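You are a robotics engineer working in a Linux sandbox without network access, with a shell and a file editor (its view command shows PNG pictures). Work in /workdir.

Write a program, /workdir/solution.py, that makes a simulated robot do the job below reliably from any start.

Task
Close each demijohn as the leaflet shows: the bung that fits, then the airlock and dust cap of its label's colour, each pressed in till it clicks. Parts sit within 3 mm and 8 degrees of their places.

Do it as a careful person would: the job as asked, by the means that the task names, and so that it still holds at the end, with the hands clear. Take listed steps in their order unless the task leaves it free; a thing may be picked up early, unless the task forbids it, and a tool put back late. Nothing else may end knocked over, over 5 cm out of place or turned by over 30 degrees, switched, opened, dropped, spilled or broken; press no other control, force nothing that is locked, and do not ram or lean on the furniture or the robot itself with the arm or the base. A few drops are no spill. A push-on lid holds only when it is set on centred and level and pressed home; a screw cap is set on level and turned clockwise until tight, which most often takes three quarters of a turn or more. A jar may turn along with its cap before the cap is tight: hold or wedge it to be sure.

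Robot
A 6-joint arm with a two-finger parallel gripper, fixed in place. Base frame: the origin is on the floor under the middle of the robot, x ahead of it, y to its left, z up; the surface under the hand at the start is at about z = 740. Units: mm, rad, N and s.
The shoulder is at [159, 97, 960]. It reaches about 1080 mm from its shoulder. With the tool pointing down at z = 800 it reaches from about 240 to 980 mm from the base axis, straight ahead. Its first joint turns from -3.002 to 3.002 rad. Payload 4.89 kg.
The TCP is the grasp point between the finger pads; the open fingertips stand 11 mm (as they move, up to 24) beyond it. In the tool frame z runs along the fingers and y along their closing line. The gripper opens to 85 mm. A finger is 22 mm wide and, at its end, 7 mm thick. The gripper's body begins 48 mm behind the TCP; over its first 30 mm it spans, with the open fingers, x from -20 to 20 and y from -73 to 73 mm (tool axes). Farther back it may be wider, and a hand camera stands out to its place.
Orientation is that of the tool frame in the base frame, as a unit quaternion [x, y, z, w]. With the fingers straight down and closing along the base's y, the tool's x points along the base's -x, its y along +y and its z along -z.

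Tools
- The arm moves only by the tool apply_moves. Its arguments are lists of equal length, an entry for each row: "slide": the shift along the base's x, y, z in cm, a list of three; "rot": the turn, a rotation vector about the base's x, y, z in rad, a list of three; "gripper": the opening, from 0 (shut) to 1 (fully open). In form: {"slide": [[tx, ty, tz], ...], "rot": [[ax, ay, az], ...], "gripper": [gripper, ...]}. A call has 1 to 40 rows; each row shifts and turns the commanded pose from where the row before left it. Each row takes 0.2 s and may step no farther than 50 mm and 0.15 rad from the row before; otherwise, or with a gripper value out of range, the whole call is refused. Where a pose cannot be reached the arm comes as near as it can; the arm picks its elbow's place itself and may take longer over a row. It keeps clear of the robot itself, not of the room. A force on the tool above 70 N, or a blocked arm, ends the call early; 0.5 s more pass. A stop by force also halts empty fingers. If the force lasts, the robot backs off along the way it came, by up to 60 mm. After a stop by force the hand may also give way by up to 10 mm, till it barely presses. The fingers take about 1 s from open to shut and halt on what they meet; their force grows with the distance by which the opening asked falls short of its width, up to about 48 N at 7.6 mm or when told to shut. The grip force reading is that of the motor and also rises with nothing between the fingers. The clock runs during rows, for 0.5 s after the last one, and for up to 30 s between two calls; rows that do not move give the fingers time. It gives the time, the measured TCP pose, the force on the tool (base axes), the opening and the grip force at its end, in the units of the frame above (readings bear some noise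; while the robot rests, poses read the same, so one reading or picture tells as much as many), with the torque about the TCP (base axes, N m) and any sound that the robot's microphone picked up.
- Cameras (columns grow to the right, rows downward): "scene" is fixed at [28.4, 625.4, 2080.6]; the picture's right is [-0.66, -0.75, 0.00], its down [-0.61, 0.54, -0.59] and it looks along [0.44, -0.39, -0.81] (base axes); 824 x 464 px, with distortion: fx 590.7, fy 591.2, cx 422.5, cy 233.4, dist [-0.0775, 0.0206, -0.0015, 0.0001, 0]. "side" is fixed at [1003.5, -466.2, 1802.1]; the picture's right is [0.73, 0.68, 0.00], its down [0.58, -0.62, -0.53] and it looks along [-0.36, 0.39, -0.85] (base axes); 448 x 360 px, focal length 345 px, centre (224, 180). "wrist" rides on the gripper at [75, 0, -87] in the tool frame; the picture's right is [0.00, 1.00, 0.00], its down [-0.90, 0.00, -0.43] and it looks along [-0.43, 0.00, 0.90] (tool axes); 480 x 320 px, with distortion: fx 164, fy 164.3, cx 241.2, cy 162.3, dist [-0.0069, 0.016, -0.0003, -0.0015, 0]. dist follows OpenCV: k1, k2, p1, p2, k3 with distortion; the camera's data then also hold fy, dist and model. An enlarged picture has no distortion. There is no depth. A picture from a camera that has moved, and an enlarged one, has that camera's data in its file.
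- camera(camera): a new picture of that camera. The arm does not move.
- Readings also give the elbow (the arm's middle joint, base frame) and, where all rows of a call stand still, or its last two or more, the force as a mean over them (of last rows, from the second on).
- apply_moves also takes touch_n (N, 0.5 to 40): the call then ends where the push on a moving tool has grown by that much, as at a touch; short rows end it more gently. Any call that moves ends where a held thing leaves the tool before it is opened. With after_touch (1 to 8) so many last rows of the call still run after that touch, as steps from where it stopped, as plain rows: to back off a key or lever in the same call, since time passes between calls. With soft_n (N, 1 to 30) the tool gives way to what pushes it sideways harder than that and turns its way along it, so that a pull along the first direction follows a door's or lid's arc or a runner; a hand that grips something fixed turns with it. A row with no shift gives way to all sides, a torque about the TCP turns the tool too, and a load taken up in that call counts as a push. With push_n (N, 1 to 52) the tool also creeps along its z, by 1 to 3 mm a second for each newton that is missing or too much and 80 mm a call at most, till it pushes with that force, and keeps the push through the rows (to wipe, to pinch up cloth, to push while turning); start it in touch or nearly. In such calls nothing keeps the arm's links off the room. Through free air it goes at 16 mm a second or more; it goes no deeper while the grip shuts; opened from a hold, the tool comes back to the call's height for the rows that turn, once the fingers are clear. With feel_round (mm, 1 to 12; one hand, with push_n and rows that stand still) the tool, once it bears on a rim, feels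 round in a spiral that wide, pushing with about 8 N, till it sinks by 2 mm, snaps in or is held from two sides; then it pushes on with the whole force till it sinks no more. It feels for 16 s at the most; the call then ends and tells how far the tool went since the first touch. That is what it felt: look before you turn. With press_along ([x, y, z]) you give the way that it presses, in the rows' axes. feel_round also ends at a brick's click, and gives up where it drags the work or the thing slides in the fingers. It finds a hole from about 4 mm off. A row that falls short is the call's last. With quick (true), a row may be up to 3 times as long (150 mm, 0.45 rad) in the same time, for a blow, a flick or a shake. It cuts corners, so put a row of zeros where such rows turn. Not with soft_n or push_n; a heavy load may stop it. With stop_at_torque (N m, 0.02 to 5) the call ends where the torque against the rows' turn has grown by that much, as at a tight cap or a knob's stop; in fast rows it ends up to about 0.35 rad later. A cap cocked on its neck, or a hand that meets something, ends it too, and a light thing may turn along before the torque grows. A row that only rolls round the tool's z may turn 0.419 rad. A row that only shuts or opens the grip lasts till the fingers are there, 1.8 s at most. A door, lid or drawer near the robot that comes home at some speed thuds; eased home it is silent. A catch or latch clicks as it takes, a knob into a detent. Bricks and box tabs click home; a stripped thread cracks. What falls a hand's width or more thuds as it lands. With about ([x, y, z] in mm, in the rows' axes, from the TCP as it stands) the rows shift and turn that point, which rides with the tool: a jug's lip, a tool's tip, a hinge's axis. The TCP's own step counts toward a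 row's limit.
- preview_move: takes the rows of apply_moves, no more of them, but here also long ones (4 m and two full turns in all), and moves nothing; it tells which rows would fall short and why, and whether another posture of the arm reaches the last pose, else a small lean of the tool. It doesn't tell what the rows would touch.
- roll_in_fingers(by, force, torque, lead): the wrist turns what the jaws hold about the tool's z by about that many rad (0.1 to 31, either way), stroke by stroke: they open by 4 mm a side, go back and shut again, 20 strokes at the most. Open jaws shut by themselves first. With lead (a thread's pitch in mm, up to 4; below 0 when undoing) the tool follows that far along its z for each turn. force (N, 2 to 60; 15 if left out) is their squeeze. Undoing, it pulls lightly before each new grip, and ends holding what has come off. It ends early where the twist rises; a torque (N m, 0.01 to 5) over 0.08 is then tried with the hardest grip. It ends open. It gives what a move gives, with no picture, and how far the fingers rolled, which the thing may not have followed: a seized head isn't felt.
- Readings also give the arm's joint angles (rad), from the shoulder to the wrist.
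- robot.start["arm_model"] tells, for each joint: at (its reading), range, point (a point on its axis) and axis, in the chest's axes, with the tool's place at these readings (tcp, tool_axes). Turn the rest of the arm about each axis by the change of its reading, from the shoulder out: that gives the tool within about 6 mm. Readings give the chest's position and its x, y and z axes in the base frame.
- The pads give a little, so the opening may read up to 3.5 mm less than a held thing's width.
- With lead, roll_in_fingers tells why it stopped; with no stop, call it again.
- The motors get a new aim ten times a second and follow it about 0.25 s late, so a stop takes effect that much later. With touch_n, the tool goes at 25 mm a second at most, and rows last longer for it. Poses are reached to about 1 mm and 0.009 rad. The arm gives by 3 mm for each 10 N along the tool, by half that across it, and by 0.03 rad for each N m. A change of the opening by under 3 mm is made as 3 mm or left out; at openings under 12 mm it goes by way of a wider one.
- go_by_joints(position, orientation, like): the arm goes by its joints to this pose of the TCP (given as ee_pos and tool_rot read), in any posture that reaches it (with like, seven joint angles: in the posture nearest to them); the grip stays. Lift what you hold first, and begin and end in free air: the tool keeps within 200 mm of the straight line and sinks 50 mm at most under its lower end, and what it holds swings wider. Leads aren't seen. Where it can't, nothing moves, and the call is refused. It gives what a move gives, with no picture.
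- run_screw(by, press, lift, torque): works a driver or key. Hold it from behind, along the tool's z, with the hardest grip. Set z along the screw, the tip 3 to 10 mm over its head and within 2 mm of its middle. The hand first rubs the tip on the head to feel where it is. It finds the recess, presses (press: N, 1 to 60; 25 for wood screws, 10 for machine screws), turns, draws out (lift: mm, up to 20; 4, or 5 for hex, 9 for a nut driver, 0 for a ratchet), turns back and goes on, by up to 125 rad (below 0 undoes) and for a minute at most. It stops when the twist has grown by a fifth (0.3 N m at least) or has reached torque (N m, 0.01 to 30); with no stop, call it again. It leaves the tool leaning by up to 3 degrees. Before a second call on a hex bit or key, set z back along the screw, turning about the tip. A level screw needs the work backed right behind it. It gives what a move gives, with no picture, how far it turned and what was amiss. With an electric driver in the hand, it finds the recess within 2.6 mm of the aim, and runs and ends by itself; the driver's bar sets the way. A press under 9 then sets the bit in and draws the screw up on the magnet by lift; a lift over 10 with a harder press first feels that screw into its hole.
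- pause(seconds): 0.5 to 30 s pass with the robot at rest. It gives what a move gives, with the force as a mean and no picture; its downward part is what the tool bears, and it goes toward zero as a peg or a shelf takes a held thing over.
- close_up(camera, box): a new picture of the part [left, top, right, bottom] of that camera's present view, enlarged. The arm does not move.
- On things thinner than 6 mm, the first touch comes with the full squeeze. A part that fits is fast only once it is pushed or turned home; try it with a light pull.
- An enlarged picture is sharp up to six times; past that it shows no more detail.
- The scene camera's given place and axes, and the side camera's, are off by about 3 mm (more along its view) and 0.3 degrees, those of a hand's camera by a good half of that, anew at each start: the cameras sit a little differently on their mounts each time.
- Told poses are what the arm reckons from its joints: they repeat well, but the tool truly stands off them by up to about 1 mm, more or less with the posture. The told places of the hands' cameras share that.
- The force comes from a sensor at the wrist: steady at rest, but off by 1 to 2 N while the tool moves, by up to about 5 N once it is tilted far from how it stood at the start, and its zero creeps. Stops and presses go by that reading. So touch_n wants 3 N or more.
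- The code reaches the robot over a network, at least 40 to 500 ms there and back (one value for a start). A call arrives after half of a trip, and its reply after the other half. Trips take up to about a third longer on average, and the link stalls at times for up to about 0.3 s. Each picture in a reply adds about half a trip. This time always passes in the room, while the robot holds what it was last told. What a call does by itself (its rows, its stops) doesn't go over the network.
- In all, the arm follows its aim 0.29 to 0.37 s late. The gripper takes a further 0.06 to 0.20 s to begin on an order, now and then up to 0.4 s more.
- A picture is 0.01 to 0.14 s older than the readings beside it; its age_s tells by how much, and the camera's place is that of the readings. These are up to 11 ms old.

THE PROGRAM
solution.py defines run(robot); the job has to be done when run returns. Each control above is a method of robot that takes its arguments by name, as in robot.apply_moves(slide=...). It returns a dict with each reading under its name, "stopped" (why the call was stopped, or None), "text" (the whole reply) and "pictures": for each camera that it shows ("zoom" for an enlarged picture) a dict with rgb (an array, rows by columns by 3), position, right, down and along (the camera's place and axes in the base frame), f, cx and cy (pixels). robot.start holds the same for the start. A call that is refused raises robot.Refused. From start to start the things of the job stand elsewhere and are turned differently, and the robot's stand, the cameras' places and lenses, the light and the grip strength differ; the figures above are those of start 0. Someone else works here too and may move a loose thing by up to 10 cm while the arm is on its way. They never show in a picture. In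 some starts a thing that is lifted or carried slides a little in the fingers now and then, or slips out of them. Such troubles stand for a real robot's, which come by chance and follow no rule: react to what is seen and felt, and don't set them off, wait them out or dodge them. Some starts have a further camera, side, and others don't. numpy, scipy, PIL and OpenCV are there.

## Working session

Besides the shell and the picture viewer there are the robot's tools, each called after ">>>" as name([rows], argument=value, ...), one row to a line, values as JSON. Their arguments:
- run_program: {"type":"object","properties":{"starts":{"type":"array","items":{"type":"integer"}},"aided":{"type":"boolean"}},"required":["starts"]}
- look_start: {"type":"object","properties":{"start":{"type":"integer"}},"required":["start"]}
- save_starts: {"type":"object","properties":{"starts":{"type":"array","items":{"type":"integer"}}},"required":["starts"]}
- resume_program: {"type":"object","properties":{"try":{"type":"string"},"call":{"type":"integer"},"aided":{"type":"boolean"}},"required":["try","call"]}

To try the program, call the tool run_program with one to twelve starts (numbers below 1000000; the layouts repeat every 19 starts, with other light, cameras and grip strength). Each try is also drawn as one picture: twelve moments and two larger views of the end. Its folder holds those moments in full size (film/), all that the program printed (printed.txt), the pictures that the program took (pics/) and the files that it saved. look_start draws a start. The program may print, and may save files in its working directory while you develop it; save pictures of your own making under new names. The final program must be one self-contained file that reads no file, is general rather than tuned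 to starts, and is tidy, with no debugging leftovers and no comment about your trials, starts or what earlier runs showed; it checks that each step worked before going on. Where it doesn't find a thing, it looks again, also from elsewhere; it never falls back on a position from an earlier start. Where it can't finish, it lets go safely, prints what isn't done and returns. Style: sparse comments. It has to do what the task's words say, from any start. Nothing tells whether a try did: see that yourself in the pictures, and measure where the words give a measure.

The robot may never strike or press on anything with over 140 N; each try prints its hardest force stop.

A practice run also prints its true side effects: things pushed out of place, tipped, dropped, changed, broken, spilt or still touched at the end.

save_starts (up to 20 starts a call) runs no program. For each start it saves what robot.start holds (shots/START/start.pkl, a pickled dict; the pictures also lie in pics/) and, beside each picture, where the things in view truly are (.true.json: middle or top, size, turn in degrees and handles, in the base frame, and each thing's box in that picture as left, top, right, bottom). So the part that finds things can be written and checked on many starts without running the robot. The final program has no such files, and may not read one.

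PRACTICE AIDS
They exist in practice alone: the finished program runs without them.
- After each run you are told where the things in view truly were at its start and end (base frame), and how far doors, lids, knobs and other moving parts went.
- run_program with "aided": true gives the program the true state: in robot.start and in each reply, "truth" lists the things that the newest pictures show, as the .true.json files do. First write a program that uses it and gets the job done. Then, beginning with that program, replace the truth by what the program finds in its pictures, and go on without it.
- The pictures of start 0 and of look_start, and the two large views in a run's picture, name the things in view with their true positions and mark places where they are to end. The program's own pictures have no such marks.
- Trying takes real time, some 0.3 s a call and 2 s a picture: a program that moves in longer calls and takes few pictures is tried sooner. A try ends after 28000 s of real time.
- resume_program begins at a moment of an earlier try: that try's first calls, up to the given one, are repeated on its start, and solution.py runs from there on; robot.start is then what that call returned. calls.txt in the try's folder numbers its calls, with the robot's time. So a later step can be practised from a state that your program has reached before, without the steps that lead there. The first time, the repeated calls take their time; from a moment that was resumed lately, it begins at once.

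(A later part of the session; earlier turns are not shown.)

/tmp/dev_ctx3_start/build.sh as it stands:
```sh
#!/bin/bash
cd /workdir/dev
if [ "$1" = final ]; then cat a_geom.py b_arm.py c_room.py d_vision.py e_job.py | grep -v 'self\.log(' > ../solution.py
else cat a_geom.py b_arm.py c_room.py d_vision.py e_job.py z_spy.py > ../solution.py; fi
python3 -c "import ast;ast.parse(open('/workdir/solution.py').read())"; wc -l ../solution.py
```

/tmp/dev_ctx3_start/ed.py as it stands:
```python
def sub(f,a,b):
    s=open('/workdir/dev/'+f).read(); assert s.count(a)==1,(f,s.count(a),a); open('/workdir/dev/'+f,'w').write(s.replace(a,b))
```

```bash
cd /workdir; cat dev/e_job.py
```

```text
class Job:
    def __init__(self, robot):
        self.robot = robot
        self.parts = make_parts()
        self.kinematics = Kinematics(robot.start)
        self.room = Room(self.parts, self.kinematics.base)
        self.plan = Planner(self.kinematics, self.room)
        self.arm = Arm(robot, self.kinematics)
        self.eyes = Eyes(robot, self.arm)
        self.held, self.hold = None, None
        self.sightings = []     # of the necks: (which one, the tool's orientation, where it seemed to be)

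    # Moving

    def travel(self, p, R):
        goal, margin = self.kinematics.inverse(p, R)
        if margin < -0.03:
            raise Trouble("a pose is out of reach")
        load = self.hold.balls(self.held) if self.held else ()
        self.arm.follow(self.plan.route(self.arm.joints, goal, self.arm.gap, load, self.held))

    def look_from_above(self, spot, height, facing=None, aside=0):
        """Bring the camera over a spot, or as near to that as the arm reaches."""
        out = unit((spot - self.kinematics.base) * [1, 1, 0])
        bearing = np.arctan2(out[1], out[0])
        poses = []
        for yaw, lean, short in itertools.product(np.radians(np.arange(-165, 166, 15)), np.radians([0, 12, 24, 36]),
                                                  np.arange(0, 0.9, 0.1)):
            R = turn(lean * np.cross(out, UP)) @ turn((bearing + yaw) * UP) @ TOOL_DOWN
            camera = spot + aside + height * (UP - short * out)
            sight = R.T @ unit(spot - camera)
            off_middle = np.hypot(np.arctan2(-sight[0], sight[2]) - 0.14, 0.6 * sight[1])
            if off_middle < 0.33:
                cost = 8 * short + 2 * off_middle + (0 if facing is None else 2 * (lean - R[:, 0] @ facing))
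                poses.append((camera - R @ self.eyes.mount, R, cost))
        p, R, cost = (np.array(column) for column in zip(*poses))
        q, clear, margin = self.plan.rate(p, R, np.zeros((1, 3)), FULL_GAP)
        cost = cost + self.plan.penalty(clear - 15, margin) + 0.3 * np.abs(q - self.arm.joints).max(1)
        if not np.isfinite(cost.min()):
            raise Trouble("there is no place to look from")
        self.arm.fingers(FULL_GAP)
        self.travel(p[np.argmin(cost)], R[np.argmin(cost)])

    def press_pose(self, point, gap, jar=None):
        """A pose with the fingertips straight down on a point."""
        tips = Hold(np.array([0, 0, tip_depth(gap)]), -UP, gap - PLAY)
        cost, p, R = self.plan.puts(tips, point, UP, jar, self.arm.joints)
        if not np.isfinite(cost):
            raise Trouble("there is no room for the hand")
        return p, R

    # Looking round

    def find_demijohns(self):
        views = [View(picture) for picture in self.robot.start["pictures"].values()]
        base = self.kinematics.base * [1, 1, 0]
        for bearing in (0, 0.9, -0.9, None):
            for middle, along in crate_guesses(views, base, self.room.table):
                try:
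                    self.measure_necks(middle, along)
                    return views
                except Trouble as why:
                    print(f"looking again: {why}")
            if bearing is not None:
                self.look_from_above(base + 520 * heading(bearing) + self.room.table * UP, 560)
                views = self.eyes.overviews() + views[-3:] + [self.eyes.wide()]
        raise Trouble("the demijohns were not found")

    def measure_necks(self, middle, along):
        """Look down each neck; the middle one also with the hand turned round, which shows the camera's error."""
        room, lips = self.room, make_lips()
        room.crate = (middle, along)
        room.jars = [Demijohn(middle + k * NECK_PITCH * along + NECK_HEIGHT * UP) for k in (-1, 0, 1)]
        looks = []
        for i, side in ((0, 1), (1, 1), (1, -1), (2, -1)):
            jar = room.jars[i]
            self.look_from_above(jar.rim, 190, side * along)
            fits = fit_lips(self.eyes.close(jar.rim, 45), lips, jar.rim)
            if not any(found.convincing("lip") for found in fits):
                raise Trouble("no neck is there")
            jar.rim[:2] = max(fits, key=lambda found: found.score).centre[:2]
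            looks.append((i, self.arm.R, fits))

        def mismatch(order):
            """A lip of the wrong size fits only at another height than its neighbours."""
            chosen = [fits[order[i]] for i, _, fits in looks]
            doubts = sum(not found.convincing("lip") for found in chosen)
            return np.ptp([found.centre[2] for found in chosen]) + 20 * doubts

        order = min(itertools.permutations(range(3)), key=mismatch)
        if mismatch(order) > 10:
            raise Trouble("the necks' sizes aren't clear")
        for jar, k in zip(room.jars, order):
            jar.lip = lips[k]
        self.sightings = [(i, R, fits[order[i]].centre) for i, R, fits in looks]
        self.calibrate()

    def calibrate(self, table=None):
        """Solve for the necks' places and the camera's error; its height needs the table's, as felt."""
        rows, values = [np.c_[np.zeros((3, 7)), 0.05 * np.eye(3)]], [np.zeros(3)]
        for i, R, seen in self.sightings:
            rows.append(np.c_[np.eye(3, 2) @ np.eye(6)[2 * i:2 * i + 2], UP, R])
            values.append(seen)
        if table is not None:
            rows.append(100 * np.eye(10)[6:7])
            values.append([100 * (table + NECK_HEIGHT)])
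        solution = np.linalg.lstsq(np.vstack(rows), np.concatenate(values), rcond=None)[0]
        room, rims = self.room, np.c_[solution[:6].reshape(3, 2), np.full(3, solution[6])]
        self.eyes.error = solution[7:]
        rise, room.table = solution[6] - NECK_HEIGHT - room.table, solution[6] - NECK_HEIGHT
        room.crate = (rims.mean(0) - NECK_HEIGHT * UP, unit(rims[2] - rims[0]))
        for jar, rim in zip(room.jars, rims):
            jar.rim = rim
        for point in [part.centre for part in self.parts] + [thing[0] for thing in (room.block, room.leaflet) if thing]:
            if point is not None:
                point[2] += rise

    def feel_table(self):
        arm = self.arm
        for spot in self.free_spots()[:40:10]:
            self.look_from_above(spot, 200)
            if self.is_bare(spot):
                p, R = self.press_pose(spot, 40)
                arm.fingers(40)
                self.travel(p + 30 * UP, R)
                arm.reach(p + 14 * UP)
                touched = not arm.line(p - 12 * UP, step=2, touch_n=4)
                table = arm.p[2] - tip_depth(arm.gap)
                arm.reach(p + 30 * UP, within=4)
                if touched:
                    return self.calibrate(table)
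        raise Trouble("the table's top was not felt")

    def is_bare(self, spot):
        view = self.eyes.close(spot, 70)
        patch = grid(spot, 45, 3).reshape(-1, 3)
        patch = patch[view.shows(view.project(patch), 2) & ~self.eyes.behind_hand(patch)]
        holes = [hole for hole in view.holes(spot[2] + 27) if length(hole - spot) < 75]
        return len(patch) > 300 and view.sample(view.mask("tan"), patch).mean() > 0.93 and not holes

    def survey_spots(self):
        middle, along = self.room.crate
        along = along * np.sign(along @ (self.arm.p - middle))
        return [middle + a * along + b * self.room.back
                for a, b in ((310, -150), (310, 140), (0, 160), (0, -160), (-310, -150), (-310, 140))]

    def survey(self, views):
        """Look over the table: for what is in the way, the labels and the parts."""
        room = self.room
        room.leaflet = find_leaflet(views, room.crate[0], room.back)
        wides = []
        for spot in self.survey_spots():
            self.look_from_above(spot, 470)
            wides.append(self.eyes.wide())
            room.block = room.block or find_block(wides[-1:], room.table)
            self.spot([part for part in self.parts if part.centre is None], wides[-1])
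        views = views + wides + self.eyes.overviews()
        room.leaflet = find_leaflet(views, room.crate[0], room.back)
        room.chart(views)
        for part in self.parts:
            if part.centre is not None and not room.on_map(room.to_edge, part.centre) > 0:
                part.centre = part.last_seen = None
        for jar, colour in zip(room.jars, read_labels(views, room.jars)):
            jar.colour = colour

    def candidates(self, view, part):
        """Places in a picture where the part might be, the likeliest first."""
        room, bumps = self.room, []
        if part.colour == "tan":
            spots = [hole for hole in view.holes(room.table + 2 * part.half)
                     if room.block is None or to_box(hole, *room.block, BLOCK_HALF, 60) > 0]
            if part.last_seen is not None:      # it may lie on its side, with no hole in view
                bumps = [bump for bump in view.bumps(room.table + 15) if room.distance(bump) > 10]
        else:
            mask = ndimage.binary_opening(view.mask(part.colour))
            spots = [spot for spot, area in view.patches(mask, room.table + 15) if 200 < area < 3500]
        if part.last_seen is not None:
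            spots.sort(key=lambda spot: length(spot - part.last_seen))
        others = [other for other in self.parts if other is not part and other.centre is not None]
        known = part.mistaken + [other.centre for other in others
                                 if view.sample(view.mask(other.colour), grid(other.centre, 12, 4)).mean() > 0.2]
        return [spot for spot in spots + bumps if not room.hides(view.position, spot)
                and (room.to_edge is None or room.on_map(room.to_edge, spot) > 0)
                and all(length((spot - centre)[:2]) > 15 for centre in known)]

    def spot(self, parts, wide):
        """Look closely at whatever might be one of these parts."""
        seen = []
        for part in parts:
            for spot in self.candidates(wide, part)[:5]:
                view = next((view for place, view in seen if length(place - spot) < 10), None)
                if view is None:
                    view = self.eyes.close(spot, 55)
                    seen.append((spot, view))
                if self.accept(part, recognise(view, part, spot, self.room.table, self.eyes.behind_hand), 0.34):
                    break

    def accept(self, part, found, least_edge):
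        if not found.convincing(part.colour, least_edge) or self.room.distance(found.centre, loose=False) < 0:
            return False
        part.centre, part.axis, part.last_seen = found.centre, found.axis, found.centre
        return True

    def search_places(self, part):
        """Where to look, and from how high: near where it was, where the fixed cameras hint at it, then everywhere."""
        middle, along = self.room.crate
        near = middle if part.last_seen is None else part.last_seen
        yield near, 400
        hints = [spot for view in self.eyes.overviews() for spot in self.candidates(view, part)[:3]]
        visited = []
        for spot in sorted(hints, key=lambda spot: length(spot - near)):
            if all(length(spot - other) > 60 for other in visited):
                visited.append(spot)
                yield spot, 330
        for spot in sorted(self.survey_spots(), key=lambda spot: length(spot - near)):
            yield spot, 470
        for a, b in ((-150, 260), (150, 130), (150, -300), (550, -250), (550, 150),
                     (-150, -300), (-550, -250), (-550, 150)):
            yield middle + a * along + b * self.room.back, 380

    def search(self, part):
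        """Find a part that isn't where it was."""
        for spot, height in self.search_places(part):
            with contextlib.suppress(Trouble):
                self.look_from_above(np.r_[spot[:2], self.room.table], height)
                wide = self.eyes.wide()
                self.room.block = find_block([wide], self.room.table) or self.room.block
                self.spot([part], wide)
            if part.centre is not None:
                return
        if not part.mistaken:
            raise Lost("it was not found")
        part.mistaken = []
        self.search(part)

    def locate(self, part):
        """Look closely at where the part is thought to be; False if it is gone."""
        view = self.eyes.close(part.centre, part.shape.size + 20)
        table, hidden = self.room.table, self.eyes.behind_hand
        if self.accept(part, fit_resting(view, part, part.centre, part.axis, table, hidden, 3), 0.3):
            return True
        place, part.centre = part.centre, None
        for spot in [place] + self.candidates(view, part)[:2]:
            if self.accept(part, recognise(view, part, spot, table, hidden), 0.25):
                return True
        part.mistaken.append(place)
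        return False

    def look_afresh(self, place):
        """Find the parts round a place anew; what fell or was moved there may have shifted them."""
        self.look_from_above(np.r_[place[:2], self.room.table], 400)
        nearby = [part for part in self.parts if part.centre is not None and length(part.centre - place) < 110]
        for part in nearby:
            part.centre = None
        self.spot(nearby, self.eyes.wide())

    def look_aslant(self, cap):
        """A cap on its edge shows which end is open only when it is seen from one side; False if it is gone."""
        inward = cap.axis * np.sign(cap.axis @ (self.kinematics.base - cap.centre))
        with contextlib.suppress(Trouble):
            self.look_from_above(cap.centre, 190, aside=95 * inward)
            self.locate(cap)
        return cap.centre is not None

    def measure_hold(self):
        """See how the part sits in the fingers; False if that isn't clear."""
        arm, hold, part = self.arm, self.hold, self.held
        if not self.gripping(hold):
            raise Trouble("it has left the fingers")
        centre, axis = arm.p + arm.R @ hold.centre, arm.R @ hold.axis
        view = self.eyes.close(centre, part.shape.size + 10)
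        ray, hinge = unit(centre - view.position), arm.R[:, 1]
        squash = np.eye(3) - part.soft * max(1 - arm.gap / hold.width, 0) * np.outer(hinge, hinge)

        def refit(angle, aside, along, spins, by_colour):
            shifts = np.array([aside * np.cross(ray, hinge), along * ray, 0.7 * hinge])
            return fit(view, part.shape, centre, turn(angle * hinge) @ axis, shifts, np.outer(spins, hinge), by_colour,
                       hidden=self.eyes.behind_hand, squash=squash)

        best = refit(0, 2, 0.4, [], False)
        stands_out = part.colour not in ("tan", "white") and best.spill < 0.5

        def merit(found):
            return found.score if stands_out else found.edge

        angles = [0] if best.edge > 0.4 else [0, -0.3, 0.3, -0.7, 0.7]
        slid = max((refit(angle, 4, 4, [0.12], stands_out) for angle in angles), key=merit)
        if merit(slid) > merit(best) + 0.08:
            best = slid
        if best.edge > 0.28:
            hold.centre, hold.axis = arm.R.T @ (best.centre - arm.p), arm.R.T @ best.axis
        return best.edge > 0.28

    def measure_mouth(self, jar):
        """The middle of the opening that takes the next part."""
        shape = jar.fitted[-1].shape if jar.fitted else jar.lip
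        mouth, top = jar.top, shape.corners[:, 0].max()
        sunk = mouth[2] - top - shape.half + jar.fitted[-1].sinks if jar.fitted else 0
        view = self.eyes.close(mouth - 5 * UP, 34)
        ray = unit(mouth - view.position)
        trust = np.diag([0.25, 0.25, 1.5]) + 1.5 * np.outer(ray, ray)       # a picture says little about depth
        shifts = np.linalg.cholesky(np.linalg.inv(trust)).T
        found = fit(view, shape, mouth - top * UP, UP, shifts, by_colour=self.arm.R[2, 2] < -0.8,
                    hidden=lambda points: (points[:, 2] < sunk) | self.eyes.behind_hand(points))
        if found.edge < 0.18 or length(found.centre + top * UP - mouth) > 6:
            raise Trouble(f"the {jar.colour} demijohn's opening doesn't look as it should")
        return found.centre + top * UP

    # Taking and putting down

    def seat(self, part, jar):
        """Where the part's middle is when it is home."""
        return jar.top + (part.half - part.sinks) * UP

    def direct_grasp(self, part, jar, grasps):
        """The best grasp from which the part can go straight into its seat: (cost, p, R, hold)."""
        best, put_cost, seat = (np.inf,), {}, self.seat(part, jar)
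        for cost, p, R, hold in grasps:
            slant = round(np.degrees(np.arctan2(-hold.axis[0], -hold.axis[2])))
            if cost < best[0] and -40 < slant < 100 and not hold.by_ends:
                if slant not in put_cost:
                    put_cost[slant] = self.plan.puts(hold, seat, UP, jar, look=True)[0] + 0.012 * max(slant - 60, 0)
                if cost + put_cost[slant] < best[0]:
                    best = (cost + put_cost[slant], p, R, hold)
        return best

    def pick(self, part, jar=None):
        """Take the part; True if the grasp lets it go straight into the jar's seat."""
        arm, stuck = self.arm, False
        for _ in range(6):
            if part.centre is None:
                self.search(part)
            if part.kind == "cap" and abs(part.axis[2]) < 0.7 and not self.look_aslant(part):
                continue
            grasps = self.plan.grasps(part)
            if not grasps:
                if stuck:
                    self.draw_out(part)
                stuck = True
                self.look_afresh(part.last_seen)
                continue
            direct = self.direct_grasp(part, jar, grasps) if jar else (np.inf,)
            straight = direct[0] < grasps[0][0] + 3
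            _, p, R, hold = direct if straight else grasps[0]
            part.shunned.append(R)
            self.travel(p - 55 * R[:, 2], R)
            arm.fingers(hold.gap)
            part.shunned.pop()
            centre, axis = part.centre, part.axis
            if self.locate(part) and length(part.centre - centre) < 5 and part.axis @ axis > 0.99:
                break
        else:
            raise Lost("it is not where it seems to be")
        R = swing(axis, part.axis) @ R
        p = part.centre - R @ hold.centre
        arrived = self.approach(p, R)
        if arrived:
            hold.centre = arm.R.T @ (part.centre - arm.p) * [1, 0, 1]
            hold.axis = unit(arm.R.T @ part.axis * ([0, 1, 0] if hold.by_ends else [1, 0, 1]))
            arm.fingers(0.0 if part.kind == "airlock" and not hold.by_ends else hold.width - 6)
        if not arrived or not self.gripping(hold):
            arm.fingers(hold.gap)
            arm.reach(p - 55 * R[:, 2], within=4)
            part.shunned.append(R)
            raise Trouble("the fingers did not get hold of it")
        self.held, self.hold = part, hold
        part.centre, part.shunned, part.mistaken = None, [], []
        arm.reach(arm.p - 40 * R[:, 2], within=4)
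        return straight

    def approach(self, p, R):
        """Bring the open fingers round a part; False if they meet something on the way."""
        self.arm.reach(p - 42 * R[:, 2], R)
        return self.arm.line(p, step=5, touch_n=6) or length(self.arm.p - p) < 3

    def draw_out(self, part):
        """Pinch a part that lies too tight or too far out for a grasp, and slide it into the open."""
        arm, centre, shift = self.arm, part.centre, self.plan.way_out(part)
        gap = min(2 * part.shape.size + PLAY, FULL_GAP)
        p, R = self.plan.pinch(part, gap, shift)
        self.travel(p - 55 * R[:, 2], R)
        arm.fingers(gap)
        if self.locate(part) and length(part.centre - centre) < 5:
            p = p + part.centre - centre
            if self.approach(p, R):
                while arm.squeeze < 8 and arm.opening > 12:
                    arm.fingers(arm.opening - 5)
                arm.line(arm.p + shift, step=5, touch_n=12)
                part.centre = part.last_seen = part.centre + (arm.p - p) * [1, 1, 0]
                arm.fingers(gap)
            arm.reach(arm.p - 55 * R[:, 2], within=4)

    def gripping(self, hold):
        return hold.width - 5 < self.arm.gap < hold.width + 4 and self.arm.squeeze > 3

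    def empty_hand(self):
        """Put down what is held, or notice that it is gone and where it would have fallen."""
        if self.held:
            self.arm.stay()
            if self.gripping(self.hold):
                self.put_down()
            else:
                self.held.last_seen, self.held = self.arm.p, None

    def let_go(self):
        self.held.last_seen, self.held = self.arm.p, None
        self.arm.fingers(self.hold.gap)
        self.arm.reach(self.arm.p - 45 * self.arm.R[:, 2], within=4)

    def free_spots(self):
        """Places on bare table with room for the hand, the handiest first."""
        room = self.room
        spots = grid(room.crate[0], 500, 20).reshape(-1, 3)
        spots = spots[(room.on_map(room.to_edge, spots) > 110) & ((spots - room.crate[0]) @ room.back < 0)]
        space = np.minimum(room.distance(spots + 15 * UP), room.distance(spots + 15 * UP, loose=False) - 40)
        reach = length((spots - self.kinematics.base)[:, :2])
        cost = 150 / np.maximum(space - 35, 1) + np.abs(reach - 540) / 60 + length(spots - self.arm.p) / 300
        cost += np.maximum(580 - length(spots[:, :2] - MAST), 0) / 50
        return spots[np.argsort(cost)]

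    def put_down(self):
        """Set the held part down where, and in such a way that, it is easy to take again."""
        part, arm = self.held, self.arm
        for centre, axis in self.resting_poses(part):
            cost, p, R = self.plan.puts(self.hold, centre, axis, near=arm.joints)
            if cost < 2.5 and self.plan.tips_clear(p, R, self.hold.gap):
                break
        else:
            raise Trouble(f"there is no place to put the {part.name} down")
        self.travel(p + 40 * UP, R)
        self.measure_hold()
        level = swing(arm.R @ self.hold.axis, axis) @ arm.R
        if self.plan.tips_clear(centre - level @ self.hold.centre, level, self.hold.gap):
            R = level
        p = centre - R @ self.hold.centre
        arm.reach(p + 30 * UP, R, within=3)
        arm.line(p - 4 * UP, step=3, touch_n=4)
        self.let_go()
        part.centre, part.axis, part.last_seen = centre, axis, centre

    def resting_poses(self, part):
        """Middles and axes with which the part could rest on free table, the most useful first."""
        spots = self.free_spots()[:80:5]
        stands = part.kind != "airlock"
        for spot in spots:
            if stands:
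                yield spot + part.half * UP, UP
            inward = unit((self.kinematics.base - spot) * [1, 1, 0])
            for angle in np.radians([0, 30, -30, 60, -60, 90, -90]):
                yield spot + part.radius * UP, turn(angle * UP) @ inward
        if stands:
            yield from ((spot + part.half * UP, -UP) for spot in spots)

    # Fitting

    def insert(self, part, jar):
        """Bring the held part into its seat as far as the fingers allow."""
        arm = self.arm
        for _ in range(4):
            for _ in range(3):
                cost, p, R = self.plan.puts(self.hold, self.seat(part, jar), UP, jar, arm.joints, look=True)
                if not np.isfinite(cost):
                    return False
                self.travel(p + (part.sinks + 26) * UP + self.plan.look_offset(R), R)
                if not self.measure_hold() and not part.doubted:
                    part.doubted = True
                    return False
                if (arm.R @ self.hold.axis)[2] > 0.9994:
                    break
            mouth = self.measure_mouth(jar)
            foot = self.hold.centre - part.half * self.hold.axis
            arm.reach(mouth + 22 * UP - arm.R @ foot, within=3)
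            arm.reach(mouth + 5 * UP - arm.R @ foot, within=0.7)
            arm.line(arm.p - (part.sinks + 8) * UP, step=2, touch_n=12)
            self.log("depth", part.name, round(mouth[2] - (arm.p + arm.R @ foot)[2], 1), arm.force)
            if mouth[2] - (arm.p + arm.R @ foot)[2] < part.sinks / 2:
                arm.stay(push_n=12, feel_round=4, press_along=[0, 0, -1])
                self.log("felt", round(mouth[2] - (arm.p + arm.R @ foot)[2], 1), arm.force, arm.p + arm.R @ foot - mouth)
            if mouth[2] - (arm.p + arm.R @ foot)[2] > part.sinks / 2:
                return True
            arm.reach(arm.p + 28 * UP, within=4)
        return False

    def press(self, limit):
        """Push down in steps till a click is heard or the force is reached."""
        arm, clicks = self.arm, self.arm.clicks
        for _ in range(14):
            if arm.clicks > clicks or arm.force[2] > limit or not arm.rows(-3.5 * UP, np.zeros(3)):
                break
        self.log("pressed", arm.p, arm.force, arm.clicks > clicks)

    def press_from_above(self, part, jar):
        """Press the part home with the fingertips; tells how far it then stands proud."""
        arm = self.arm
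        gap = 22.0 if part.kind == "airlock" else 13.0
        p, R = self.press_pose(jar.top, gap, jar)
        arm.fingers(gap)
        self.travel(p + 28 * UP, R)
        arm.reach(p + 20 * UP)
        if not arm.line(p - 3 * UP, step=2, touch_n=5):
            self.log("touch top", arm.p - p, arm.force)
            self.press(55)
        proud = arm.p[2] - p[2]
        self.log("top at", arm.p - p)
        arm.reach(p + 28 * UP, within=4)
        return proud

    def mount(self, part, jar):
        """One attempt to bring the part from wherever it is into its seat."""
        arm = self.arm
        if not part.inserted:
            if not self.pick(part, jar):
                return self.put_down()
            part.clicks_before = arm.clicks
            if not self.insert(part, jar):
                return self.put_down()
            if part.kind == "airlock" and arm.clicks == part.clicks_before:
                self.press(40)
            part.inserted = True
            jar.fitted.append(part)
            self.let_go()
        if arm.clicks == part.clicks_before:
            proud = self.press_from_above(part, jar)
            if arm.clicks == part.clicks_before and proud < -2:
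                part.inserted = False
                jar.fitted.pop()
                raise Trouble("it is not in its seat")
            if arm.clicks == part.clicks_before and proud > 0.5:
                raise Trouble("it did not click")
        part.home = True

    def persist(self, part, step, done, attempts=14):
        """Repeat a step till it is done, starting each time with an empty hand."""
        for _ in range(attempts):
            try:
                if done():
                    return
                self.empty_hand()
                step()
            except Trouble as why:
                print(f"{part.name}: {why}")
                if isinstance(why, Lost):
                    return

    def awkward(self, part):
        """Whether the demijohns will be in the way of taking the part, once its turn has come."""
        if part.centre is None or part.inserted:
            return False
        self.room.least_stack = STACK_HEIGHTS[part.kind]
        grasps = self.plan.grasps(part)
        self.room.least_stack = 0.0
        return not grasps or (grasps[0][0] > 2.2 and grasps[0][0] > self.plan.grasps(part)[0][0] + 0.7)

    def fetch(self, part):
        self.pick(part)
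        self.put_down()

    def prepare(self, part):
        """Find the part, and bring it to the front while that is still easy."""
        if part.centre is None and not part.inserted:
            self.persist(part, lambda: self.search(part), lambda: part.centre is not None, 1)
        if self.awkward(part):
            self.log("fetching", part.name)
            self.persist(part, lambda: self.fetch(part), lambda: part.centre is not None and not self.awkward(part), 4)

    def work(self):
        self.survey(self.find_demijohns())
        self.feel_table()
        by_size = sorted(self.room.jars, key=lambda jar: -jar.lip.radius)
        jar_of = dict(zip([part for part in self.parts if part.kind == "bung"], by_size))
        jar_of.update({part: jar for part in self.parts for jar in by_size if part.colour == jar.colour})
        for level, kind in enumerate(STACK_HEIGHTS):
            for part in self.parts:
                self.prepare(part)
            todo = [part for part in self.parts
                    if part.kind == kind and sum(below.home for below in jar_of[part].fitted) == level]
            todo.sort(key=lambda part: -length(jar_of[part].rim - self.kinematics.base))
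            for part in todo + todo:    # the farthest first; a second round for what did not work
                self.persist(part, lambda: self.mount(part, jar_of[part]), lambda: part.home)

    def finish(self):
        """Put down what is still held and take the hand clear."""
        if self.held:
            self.persist(self.held, self.empty_hand, lambda: not self.held, 3)
        if self.room.crate is not None and not self.held:
            self.look_from_above(self.room.crate[0] - 200 * self.room.back, 480)


def run(robot):
    job = Job(robot)
    for step in (job.work, job.finish):
        try:
            step()
        except (Trouble, robot.Refused) as why:
            print(f"stopped: {why}")
    left = [part.name for part in job.parts if not part.home]
    print("not done: " + ", ".join(left) if left else "all three demijohns are closed")
```

```bash
cd /workdir; sed -n 115,175p dev/a_geom.py; cat dev/ed.py; cat dev/lint.py | head -40
```

```text
        seen = ~self.covers(sight, axis, self.core).any(1)
        return points[seen], tangents[seen]


@dataclass(eq=False)
class Part:
    name: str
    kind: str
    shape: Shape
    grip_at: float      # station where the pads take it
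    bare_to: float      # the fingers have to stay above this station while it goes in
    sinks: float        # how far its lower end goes below the rim that takes it
    soft: bool = False
    telltale: tuple = None      # station and radius of a ring that shows only from its lower end
    centre: np.ndarray = None
    axis: np.ndarray = None
    last_seen: np.ndarray = None
    shunned: list = field(default_factory=list)     # hand orientations with which a grasp failed
    mistaken: list = field(default_factory=list)    # places where it seemed to be and was not
    doubted: bool = False       # it was put down because it wasn't clear how it sat in the fingers
    clicks_before: int = 0
    inserted: bool = False
    home: bool = False

    def __post_init__(self):
        self.half, self.radius, self.colour = self.shape.half, self.shape.radius, self.shape.colour


def make_parts():
    parts = []
    for name, colour, head, plug in (("rubber", "orange", 19.75, 16.2), ("cork", "tan", 17.1, 13.5),
                                     ("silicone", "white", 14.45, 11.0)):
        corners = ((-15, 4.4), (-15, plug - 1.3), (-12.5, plug), (0, plug), (0, head), (15, head), (15, 6), (13.3, 4.4))
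        parts.append(Part(f"{name} bung", "bung", Shape(corners, colour), 8, -5, 15, name != "cork", corners[1]))
    for colour in ("red", "yellow", "blue"):
        corners = ((-35, 0), (-35, 3), (-33, 3.8), (-15, 3.8), (-15, 9.5), (-7, 16), (35, 16), (35, 14.8), (34.9, 0))
        parts.append(Part(f"{colour} airlock", "airlock", Shape(corners, colour), 15, -10, 20))
        corners = ((-5.7, 16.3), (-7, 17.7), (-7, 18.9), (6.25, 18.9), (7, 18.4), (7, 0), (2, 0), (2, 16.3))
        parts.append(Part(f"{colour} dust cap", "cap", Shape(corners, colour), 3, -30, 9, False, corners[0]))
    return parts


def make_lips():
    """The rims of the three necks, the widest first."""
    return [Shape(((-2.5, bore), (-2.5, bore + 7.4), (0, bore + 6.1), (0, bore + 2)), "lip") for bore in NECK_BORES]


def length(v):
    return np.linalg.norm(v, axis=-1)


def unit(v):
    v = np.asarray(v, float)
    return v / np.maximum(length(v), 1e-9)[..., None]


def turn(vector):
    return Rotation.from_rotvec(vector).as_matrix()


def heading(angle):
def sub(f,a,b):
    s=open('/workdir/dev/'+f).read(); assert s.count(a)==1,(f,s.count(a),a); open('/workdir/dev/'+f,'w').write(s.replace(a,b))
import ast,re,collections
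src=open('/workdir/solution.py').read(); T=ast.parse(src)
defs=set()
for n in ast.walk(T):
    if isinstance(n,(ast.FunctionDef,ast.ClassDef)): defs.add(n.name)
    if isinstance(n,ast.Name) and isinstance(n.ctx,ast.Store) and n.id.isupper(): defs.add(n.id)
    if isinstance(n,ast.Attribute) and isinstance(n.ctx,ast.Store): defs.add(n.attr)
    if isinstance(n,ast.AnnAssign): defs.add(n.target.id)
    if isinstance(n,(ast.Import,ast.ImportFrom)): defs|={a.asname or a.name for a in n.names}
loads=collections.Counter()
for n in ast.walk(T):
    if isinstance(n,ast.Name) and isinstance(n.ctx,ast.Load): loads[n.id]+=1
    if isinstance(n,ast.Attribute) and isinstance(n.ctx,ast.Load): loads[n.attr]+=1
print('unused',[d for d in defs if not loads[d] and not d.startswith('__')])
for f in ast.walk(T):
    if isinstance(f,ast.FunctionDef):
        st={n.id for n in ast.walk(f) if isinstance(n,ast.Name) and isinstance(n.ctx,ast.Store)}|{a.arg for a in f.args.args}
        ld={n.id for n in ast.walk(f) if isinstance(n,ast.Name) and isinstance(n.ctx,ast.Load)}
        u=st-ld-{'_','self'}
        if u: print('unused local',f.name,u)
L=src.split('\n')
for i,l in enumerate(L):
    if re.match(r'(class|def|@)',l) and not L[i-1].startswith('@') and (L[i-1] or L[i-2] or not L[i-3]): print('blank lines',i+1,l)
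    if len(l)>120: print('long',i+1)
```

```bash
cd /workdir/dev; python3 -c "
from ed import sub
sub('e_job.py','if mouth[2] - (arm.p + arm.R @ foot)[2] > part.sinks / 2:','if mouth[2] - (arm.p + arm.R @ foot)[2] > 0.4 * part.sinks:')
"; ./build.sh final; python3 lint.py; grep -n "log\|open(\|pickle\|truth" ../solution.py | head; md5sum ../solution.py
```

```text
1647 ../solution.py
unused []
708:            smooth **= np.clip(np.log(1 - WOOD_SATURATION) / np.log(1.001 - np.median(wood)), 0.9, 1.8)
755:        around = cv2.morphologyEx(self.value, cv2.MORPH_CLOSE, np.ones((span, span)))
857:        blur = 1.2 if step > rounds - 3 else float(1.2 * 2 ** np.clip(np.round(np.log2(unsure / 3)), 0, 2))
1a622663a4e4dd7717ebf8e9e436098f  ../solution.py
```

>>> run_program(starts=[236,237,238,239,240,241,242,243,244,245,246,247])

```text
start 236: the program ran to its end; ended at 639 s after 267 calls; force stops 0; side effects: none; picture: runs/030_start236/film.png
truly, at the start (base frame, mm): rubber bung middle [198.0, 680.0, 755.0], turned 163.0 degrees; cork bung middle [222.0, 568.0, 755.0], turned -10.0 degrees; silicone bung middle [231.0, 799.0, 755.0], turned -80.0 degrees; red airlock middle [435.0, 360.0, 756.0], turned -2.0 degrees; yellow airlock middle [595.0, 75.0, 756.0], turned -171.0 degrees; blue airlock middle [552.0, 218.0, 756.0], turned -120.0 degrees; red dust cap middle [338.0, 610.0, 747.0], turned 122.0 degrees; yellow dust cap middle [366.0, 307.0, 747.0], turned -115.0 degrees; blue dust cap middle [356.0, 425.0, 747.0], turned 0.0 degrees
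truly, at the end (base frame, mm): rubber bung middle [438.0, 544.0, 936.0], turned 134.0 degrees; cork bung middle [527.0, 456.0, 936.0], turned -40.0 degrees; silicone bung middle [615.0, 368.0, 936.0], turned -126.0 degrees; red airlock middle [438.0, 544.0, 966.0], turned 126.0 degrees; yellow airlock middle [527.0, 456.0, 966.0], turned 130.0 degrees; blue airlock middle [615.0, 368.0, 966.0], turned 109.0 degrees; red dust cap middle [438.0, 544.0, 999.0], turned 152.0 degrees; yellow dust cap middle [527.0, 456.0, 999.0], turned -115.0 degrees; blue dust cap middle [615.0, 368.0, 999.0], turned -18.0 degrees; demijohn carrier middle [527.0, 456.0, 838.0], turned -45.0 degrees
all three demijohns are closed

start 237: the program ran to its end; ended at 655 s after 281 calls; force stops 0; side effects: none; picture: runs/030_start237/film.png
truly, at the start (base frame, mm): rubber bung middle [536.0, -657.0, 755.0], turned -21.0 degrees; cork bung middle [776.0, -283.0, 755.0], turned -151.0 degrees; silicone bung middle [712.0, -117.0, 755.0], turned 36.0 degrees; red airlock middle [125.0, -668.0, 756.0], turned 42.0 degrees; yellow airlock middle [408.0, -373.0, 756.0], turned -97.0 degrees; blue airlock middle [256.0, -383.0, 756.0], turned 36.0 degrees; red dust cap middle [694.0, -361.0, 747.0], turned -59.0 degrees; yellow dust cap middle [504.0, -305.0, 747.0], turned -97.0 degrees; blue dust cap middle [845.0, -262.0, 747.0], turned -114.0 degrees; demijohn carrier middle [492.0, -491.0, 838.0], turned -135.0 degrees
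truly, at the end (base frame, mm): rubber bung middle [580.0, -403.0, 936.0], turned -1.0 degrees; cork bung middle [492.0, -491.0, 936.0], turned 152.0 degrees; silicone bung middle [403.0, -580.0, 936.0], turned -1.0 degrees; red airlock middle [580.0, -403.0, 966.0], turned 34.0 degrees; yellow airlock middle [492.0, -491.0, 966.0], turned 31.0 degrees; blue airlock middle [403.0, -580.0, 966.0], turned 20.0 degrees; red dust cap middle [580.0, -403.0, 999.0], turned 41.0 degrees; yellow dust cap middle [492.0, -491.0, 999.0], turned -106.0 degrees; blue dust cap middle [403.0, -580.0, 999.0], turned -153.0 degrees; demijohn carrier middle [492.0, -491.0, 838.0], turned -135.0 degrees
all three demijohns are closed

start 238: the program ran to its end; ended at 710 s after 287 calls; force stops 0; side effects: none; picture: runs/030_start238/film.png
truly, at the start (base frame, mm): rubber bung middle [779.0, -370.0, 755.0], turned 171.0 degrees; cork bung middle [486.0, -409.0, 755.0], turned -77.0 degrees; silicone bung middle [645.0, -89.0, 755.0], turned -32.0 degrees; red airlock middle [636.0, -807.0, 756.0], turned -96.0 degrees; yellow airlock middle [401.0, -745.0, 756.0], turned 51.0 degrees; blue airlock middle [810.0, -622.0, 756.0], turned -114.0 degrees; red dust cap middle [580.0, -50.0, 747.0], turned 13.0 degrees; yellow dust cap middle [730.0, -95.0, 747.0], turned 41.0 degrees; blue dust cap middle [562.0, -138.0, 747.0], turned -111.0 degrees
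truly, at the end (base frame, mm): rubber bung middle [645.0, -275.0, 936.0], turned 174.0 degrees; cork bung middle [645.0, -400.0, 936.0], turned -84.0 degrees; silicone bung middle [645.0, -525.0, 936.0], turned -49.0 degrees; red airlock middle [645.0, -275.0, 966.0], turned 50.0 degrees; yellow airlock middle [645.0, -400.0, 966.0], turned 164.0 degrees; blue airlock middle [645.0, -525.0, 966.0], turned 60.0 degrees; red dust cap middle [645.0, -275.0, 999.0], turned 3.0 degrees; yellow dust cap middle [645.0, -400.0, 999.0], turned 21.0 degrees; blue dust cap middle [645.0, -525.0, 999.0], turned -120.0 degrees; demijohn carrier middle [645.0, -400.0, 838.0], turned -90.0 degrees
all three demijohns are closed

start 239: the program ran to its end; ended at 631 s after 286 calls; force stops 0; side effects: none; picture: runs/030_start239/film.png
truly, at the start (base frame, mm): rubber bung middle [584.0, -278.0, 755.0], turned -25.0 degrees; cork bung middle [406.0, -482.0, 755.0], turned -145.0 degrees; silicone bung middle [796.0, -181.0, 755.0], turned 178.0 degrees; red airlock middle [298.0, -542.0, 756.0], turned 34.0 degrees; yellow airlock middle [383.0, -355.0, 756.0], turned 166.0 degrees; blue airlock middle [602.0, -656.0, 756.0], turned -36.0 degrees; red dust cap middle [509.0, -377.0, 747.0], turned 165.0 degrees; yellow dust cap middle [740.0, -254.0, 747.0], turned 169.0 degrees; blue dust cap middle [787.0, -364.0, 747.0], turned -133.0 degrees
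truly, at the end (base frame, mm): rubber bung middle [651.0, -403.0, 936.0], turned -48.0 degrees; cork bung middle [562.0, -491.0, 936.0], turned -156.0 degrees; silicone bung middle [474.0, -580.0, 936.0], turned 129.0 degrees; red airlock middle [651.0, -403.0, 966.0], turned 32.0 degrees; yellow airlock middle [562.0, -491.0, 966.0], turned 46.0 degrees; blue airlock middle [474.0, -580.0, 966.0], turned 15.0 degrees; red dust cap middle [651.0, -403.0, 999.0], turned -159.0 degrees; yellow dust cap middle [562.0, -491.0, 999.0], turned 169.0 degrees; blue dust cap middle [474.0, -580.0, 999.0], turned -83.0 degrees; demijohn carrier middle [562.0, -491.0, 838.0], turned -135.0 degrees
red dust cap: the fingers did not get hold of it
all three demijohns are closed

start 240: the program ran to its end; ended at 632 s after 263 calls; force stops 0; side effects: none; picture: runs/030_start240/film.png
truly, at the start (base frame, mm): rubber bung middle [734.0, 330.0, 755.0], turned 7.0 degrees; cork bung middle [568.0, -64.0, 755.0], turned -144.0 degrees; silicone bung middle [513.0, 337.0, 755.0], turned -39.0 degrees; red airlock middle [852.0, -143.0, 756.0], turned -73.0 degrees; yellow airlock middle [478.0, -43.0, 756.0], turned 168.0 degrees; blue airlock middle [480.0, -284.0, 756.0], turned 144.0 degrees; red dust cap middle [890.0, 31.0, 747.0], turned 97.0 degrees; yellow dust cap middle [470.0, 141.0, 747.0], turned -78.0 degrees; blue dust cap middle [843.0, 261.0, 747.0], turned 50.0 degrees
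truly, at the end (base frame, mm): rubber bung middle [695.0, 125.0, 936.0], turned 20.0 degrees; cork bung middle [695.0, 0.0, 936.0], turned -154.0 degrees; silicone bung middle [695.0, -125.0, 936.0], turned -80.0 degrees; red airlock middle [695.0, 125.0, 966.0], turned 79.0 degrees; yellow airlock middle [695.0, 0.0, 966.0], turned 82.0 degrees; blue airlock middle [695.0, -125.0, 966.0], turned 70.0 degrees; red dust cap middle [695.0, 125.0, 999.0], turned 87.0 degrees; yellow dust cap middle [695.0, 0.0, 999.0], turned -87.0 degrees; blue dust cap middle [695.0, -125.0, 999.0], turned 60.0 degrees; demijohn carrier middle [695.0, 0.0, 838.0], turned -90.0 degrees
all three demijohns are closed

start 241: the program ran to its end; ended at 599 s after 262 calls; force stops 0; side effects: none; picture: runs/030_start241/film.png
truly, at the start (base frame, mm): rubber bung middle [774.0, -319.0, 755.0], turned -127.0 degrees; cork bung middle [627.0, -250.0, 755.0], turned 5.0 degrees; silicone bung middle [739.0, -380.0, 755.0], turned -4.0 degrees; red airlock middle [172.0, -772.0, 756.0], turned -99.0 degrees; yellow airlock middle [257.0, -849.0, 756.0], turned -63.0 degrees; blue airlock middle [387.0, -445.0, 756.0], turned -15.0 degrees; red dust cap middle [732.0, -110.0, 747.0], turned 168.0 degrees; yellow dust cap middle [916.0, -217.0, 747.0], turned 50.0 degrees; blue dust cap middle [567.0, -323.0, 747.0], turned -38.0 degrees; demijohn carrier middle [527.0, -527.0, 838.0], turned -135.0 degrees
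truly, at the end (base frame, mm): rubber bung middle [615.0, -438.0, 936.0], turned -149.0 degrees; cork bung middle [527.0, -527.0, 936.0], turned -5.0 degrees; silicone bung middle [439.0, -615.0, 936.0], turned -5.0 degrees; red airlock middle [615.0, -438.0, 966.0], turned 41.0 degrees; yellow airlock middle [527.0, -527.0, 966.0], turned 30.0 degrees; blue airlock middle [439.0, -615.0, 966.0], turned 19.0 degrees; red dust cap middle [615.0, -438.0, 999.0], turned 137.0 degrees; yellow dust cap middle [527.0, -527.0, 999.0], turned 11.0 degrees; blue dust cap middle [439.0, -615.0, 999.0], turned -77.0 degrees; demijohn carrier middle [527.0, -527.0, 838.0], turned -135.0 degrees
all three demijohns are closed

start 242: the program ran to its end; ended at 666 s after 291 calls; force stops 0; side effects: none; picture: runs/030_start242/film.png
truly, at the start (base frame, mm): rubber bung middle [544.0, -672.0, 755.0], turned -20.0 degrees; cork bung middle [672.0, -353.0, 755.0], turned -142.0 degrees; silicone bung middle [596.0, -225.0, 755.0], turned 50.0 degrees; red airlock middle [469.0, -903.0, 756.0], turned 162.0 degrees; yellow airlock middle [275.0, -557.0, 756.0], turned -45.0 degrees; blue airlock middle [150.0, -849.0, 756.0], turned -134.0 degrees; red dust cap middle [646.0, -559.0, 747.0], turned -126.0 degrees; yellow dust cap middle [345.0, -485.0, 747.0], turned -47.0 degrees; blue dust cap middle [433.0, -422.0, 747.0], turned -3.0 degrees
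truly, at the end (base frame, mm): rubber bung middle [545.0, -509.0, 936.0], turned 30.0 degrees; cork bung middle [456.0, -597.0, 936.0], turned -174.0 degrees; silicone bung middle [368.0, -686.0, 936.0], turned 16.0 degrees; red airlock middle [545.0, -509.0, 966.0], turned 35.0 degrees; yellow airlock middle [456.0, -597.0, 966.0], turned 20.0 degrees; blue airlock middle [368.0, -686.0, 966.0], turned 12.0 degrees; red dust cap middle [545.0, -509.0, 999.0], turned 65.0 degrees; yellow dust cap middle [456.0, -597.0, 999.0], turned -36.0 degrees; blue dust cap middle [368.0, -686.0, 999.0], turned -14.0 degrees; demijohn carrier middle [456.0, -597.0, 838.0], turned -135.0 degrees
all three demijohns are closed

start 243: the program ran to its end; ended at 635 s after 279 calls; force stops 0; side effects: none; picture: runs/030_start243/film.png
truly, at the start (base frame, mm): rubber bung middle [939.0, -159.0, 755.0], turned 32.0 degrees; cork bung middle [916.0, -318.0, 755.0], turned -85.0 degrees; silicone bung middle [559.0, -282.0, 755.0], turned -77.0 degrees; red airlock middle [469.0, -371.0, 756.0], turned -32.0 degrees; yellow airlock middle [676.0, -686.0, 756.0], turned -55.0 degrees; blue airlock middle [675.0, -576.0, 756.0], turned 170.0 degrees; red dust cap middle [723.0, -45.0, 747.0], turned -75.0 degrees; yellow dust cap middle [956.0, -270.0, 747.0], turned -140.0 degrees; blue dust cap middle [946.0, -81.0, 747.0], turned -45.0 degrees
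truly, at the end (base frame, mm): rubber bung middle [757.0, -297.0, 936.0], turned 58.0 degrees; cork bung middle [668.0, -385.0, 936.0], turned -83.0 degrees; silicone bung middle [580.0, -474.0, 936.0], turned -60.0 degrees; red airlock middle [757.0, -297.0, 966.0], turned 60.0 degrees; yellow airlock middle [668.0, -385.0, 966.0], turned 44.0 degrees; blue airlock middle [580.0, -474.0, 966.0], turned 24.0 degrees; red dust cap middle [757.0, -297.0, 999.0], turned -85.0 degrees; yellow dust cap middle [668.0, -385.0, 999.0], turned 140.0 degrees; blue dust cap middle [580.0, -474.0, 999.0], turned -85.0 degrees; demijohn carrier middle [668.0, -385.0, 838.0], turned -135.0 degrees
all three demijohns are closed

start 244: the program ran to its end; ended at 706 s after 296 calls; force stops 0; side effects: none; picture: runs/030_start244/film.png
truly, at the start (base frame, mm): rubber bung middle [646.0, 450.0, 755.0], turned -18.0 degrees; cork bung middle [827.0, -33.0, 755.0], turned 13.0 degrees; silicone bung middle [563.0, -1.0, 755.0], turned 138.0 degrees; red airlock middle [517.0, -167.0, 756.0], turned 19.0 degrees; yellow airlock middle [509.0, -271.0, 756.0], turned -115.0 degrees; blue airlock middle [629.0, -382.0, 756.0], turned 56.0 degrees; red dust cap middle [580.0, 124.0, 747.0], turned 145.0 degrees; yellow dust cap middle [863.0, 112.0, 747.0], turned 13.0 degrees; blue dust cap middle [485.0, 277.0, 747.0], turned -102.0 degrees
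truly, at the end (base frame, mm): rubber bung middle [695.0, 125.0, 936.0], turned -47.0 degrees; cork bung middle [695.0, 0.0, 936.0], turned 45.0 degrees; silicone bung middle [695.0, -125.0, 936.0], turned 148.0 degrees; red airlock middle [695.0, 125.0, 966.0], turned 89.0 degrees; yellow airlock middle [695.0, 0.0, 966.0], turned 78.0 degrees; blue airlock middle [695.0, -125.0, 966.0], turned -18.0 degrees; red dust cap middle [695.0, 125.0, 999.0], turned 145.0 degrees; yellow dust cap middle [695.0, 0.0, 999.0], turned 51.0 degrees; blue dust cap middle [695.0, -125.0, 999.0], turned -151.0 degrees; demijohn carrier middle [695.0, 0.0, 838.0], turned -90.0 degrees
yellow airlock: it is not where it seems to be
all three demijohns are closed

start 245: the program ran to its end; ended at 708 s after 292 calls; force stops 0; side effects: none; picture: runs/030_start245/film.png
truly, at the start (base frame, mm): rubber bung middle [618.0, 3.0, 755.0], turned 42.0 degrees; cork bung middle [783.0, 306.0, 755.0], turned -82.0 degrees; silicone bung middle [624.0, 78.0, 755.0], turned 97.0 degrees; red airlock middle [931.0, -55.0, 756.0], turned -140.0 degrees; yellow airlock middle [675.0, -171.0, 756.0], turned 43.0 degrees; blue airlock middle [653.0, -83.0, 756.0], turned 0.0 degrees; red dust cap middle [647.0, 226.0, 747.0], turned -21.0 degrees; yellow dust cap middle [813.0, 400.0, 747.0], turned 98.0 degrees; blue dust cap middle [912.0, 75.0, 747.0], turned 162.0 degrees
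truly, at the end (base frame, mm): rubber bung middle [795.0, 175.0, 936.0], turned 111.0 degrees; cork bung middle [795.0, 50.0, 936.0], turned -33.0 degrees; silicone bung middle [795.0, -75.0, 936.0], turned 89.0 degrees; red airlock middle [795.0, 175.0, 966.0], turned 92.0 degrees; yellow airlock middle [795.0, 50.0, 966.0], turned 90.0 degrees; blue airlock middle [795.0, -75.0, 966.0], turned 63.0 degrees; red dust cap middle [795.0, 175.0, 999.0], turned 9.0 degrees; yellow dust cap middle [795.0, 50.0, 999.0], turned 48.0 degrees; blue dust cap middle [795.0, -75.0, 999.0], turned -138.0 degrees; demijohn carrier middle [795.0, 50.0, 838.0], turned -90.0 degrees
all three demijohns are closed

start 246: the program ran to its end; ended at 720 s after 295 calls; force stops 0; side effects: none; picture: runs/030_start246/film.png
truly, at the start (base frame, mm): rubber bung middle [94.0, 681.0, 755.0], turned -120.0 degrees; cork bung middle [197.0, 806.0, 755.0], turned 121.0 degrees; silicone bung middle [315.0, 491.0, 755.0], turned -169.0 degrees; red airlock middle [416.0, 388.0, 756.0], turned 112.0 degrees; yellow airlock middle [732.0, 548.0, 756.0], turned -13.0 degrees; blue airlock middle [642.0, 648.0, 756.0], turned -14.0 degrees; red dust cap middle [237.0, 502.0, 747.0], turned -66.0 degrees; yellow dust cap middle [181.0, 636.0, 747.0], turned -105.0 degrees; blue dust cap middle [296.0, 844.0, 747.0], turned 110.0 degrees; demijohn carrier middle [456.0, 597.0, 838.0], turned -45.0 degrees
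truly, at the end (base frame, mm): rubber bung middle [368.0, 686.0, 936.0], turned -141.0 degrees; cork bung middle [456.0, 597.0, 936.0], turned 89.0 degrees; silicone bung middle [545.0, 509.0, 936.0], turned -151.0 degrees; red airlock middle [368.0, 686.0, 966.0], turned 149.0 degrees; yellow airlock middle [456.0, 597.0, 966.0], turned 157.0 degrees; blue airlock middle [545.0, 509.0, 966.0], turned 130.0 degrees; red dust cap middle [368.0, 686.0, 999.0], turned -67.0 degrees; yellow dust cap middle [456.0, 597.0, 999.0], turned -125.0 degrees; blue dust cap middle [545.0, 509.0, 999.0], turned 160.0 degrees; demijohn carrier middle [456.0, 597.0, 838.0], turned -45.0 degrees
yellow airlock: the move was stopped (stopped in row 20: the held thing left the tool; the commanded pose is now the measured one)
all three demijohns are closed

start 247: the program ran to its end; ended at 619 s after 267 calls; force stops 0; side effects: none; picture: runs/030_start247/film.png
truly, at the start (base frame, mm): rubber bung middle [576.0, 13.0, 755.0], turned 133.0 degrees; cork bung middle [806.0, 86.0, 755.0], turned 73.0 degrees; silicone bung middle [570.0, 106.0, 755.0], turned -140.0 degrees; red airlock middle [931.0, -111.0, 756.0], turned -22.0 degrees; yellow airlock middle [474.0, -381.0, 756.0], turned -116.0 degrees; blue airlock middle [508.0, -219.0, 756.0], turned -57.0 degrees; red dust cap middle [734.0, 215.0, 747.0], turned -22.0 degrees; yellow dust cap middle [505.0, 224.0, 747.0], turned -173.0 degrees; blue dust cap middle [765.0, 300.0, 747.0], turned -113.0 degrees; demijohn carrier middle [695.0, -50.0, 838.0], turned -90.0 degrees
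truly, at the end (base frame, mm): rubber bung middle [695.0, 75.0, 936.0], turned 122.0 degrees; cork bung middle [695.0, -50.0, 936.0], turned 82.0 degrees; silicone bung middle [695.0, -175.0, 936.0], turned -174.0 degrees; red airlock middle [695.0, 75.0, 966.0], turned 87.0 degrees; yellow airlock middle [695.0, -50.0, 966.0], turned 79.0 degrees; blue airlock middle [695.0, -175.0, 966.0], turned 60.0 degrees; red dust cap middle [695.0, 75.0, 999.0], turned -3.0 degrees; yellow dust cap middle [695.0, -50.0, 999.0], turned 158.0 degrees; blue dust cap middle [695.0, -175.0, 999.0], turned 158.0 degrees; demijohn carrier middle [695.0, -50.0, 838.0], turned -90.0 degrees
all three demijohns are closed
```

```bash
cd /workdir; md5sum solution.py; ls runs/030_start244 | head; head -5 runs/030_start244/calls.txt | cut -c1-400; for d in runs/030_start*; do echo "$d clicks=$(grep -ci click $d/calls.txt) left=$(grep -ci 'left the tool' $d/calls.txt) thud=$(grep -ci thud $d/calls.txt)"; cat $d/printed.txt | cut -c1-200; done
```

```text
1a622663a4e4dd7717ebf8e9e436098f  solution.py
calls.txt
film
film.png
pics
printed.txt
solution.py
1 5.8 s apply_moves
2 5.9 s close_up
3 10.3 s apply_moves
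4 10.4 s close_up
5 19.2 s apply_moves
runs/030_start236 clicks=0 left=0 thud=0
all three demijohns are closed
runs/030_start237 clicks=0 left=0 thud=0
all three demijohns are closed
runs/030_start238 clicks=0 left=0 thud=0
all three demijohns are closed
runs/030_start239 clicks=0 left=0 thud=0
red dust cap: the fingers did not get hold of it
all three demijohns are closed
runs/030_start240 clicks=0 left=0 thud=0
all three demijohns are closed
runs/030_start241 clicks=0 left=0 thud=0
all three demijohns are closed
runs/030_start242 clicks=0 left=0 thud=0
all three demijohns are closed
runs/030_start243 clicks=0 left=0 thud=0
all three demijohns are closed
runs/030_start244 clicks=0 left=0 thud=0
yellow airlock: it is not where it seems to be
all three demijohns are closed
runs/030_start245 clicks=0 left=0 thud=0
all three demijohns are closed
runs/030_start246 clicks=0 left=0 thud=0
yellow airlock: the move was stopped (stopped in row 20: the held thing left the tool; the commanded pose is now the measured one)
all three demijohns are closed
runs/030_start247 clicks=0 left=0 thud=0
all three demijohns are closed
```

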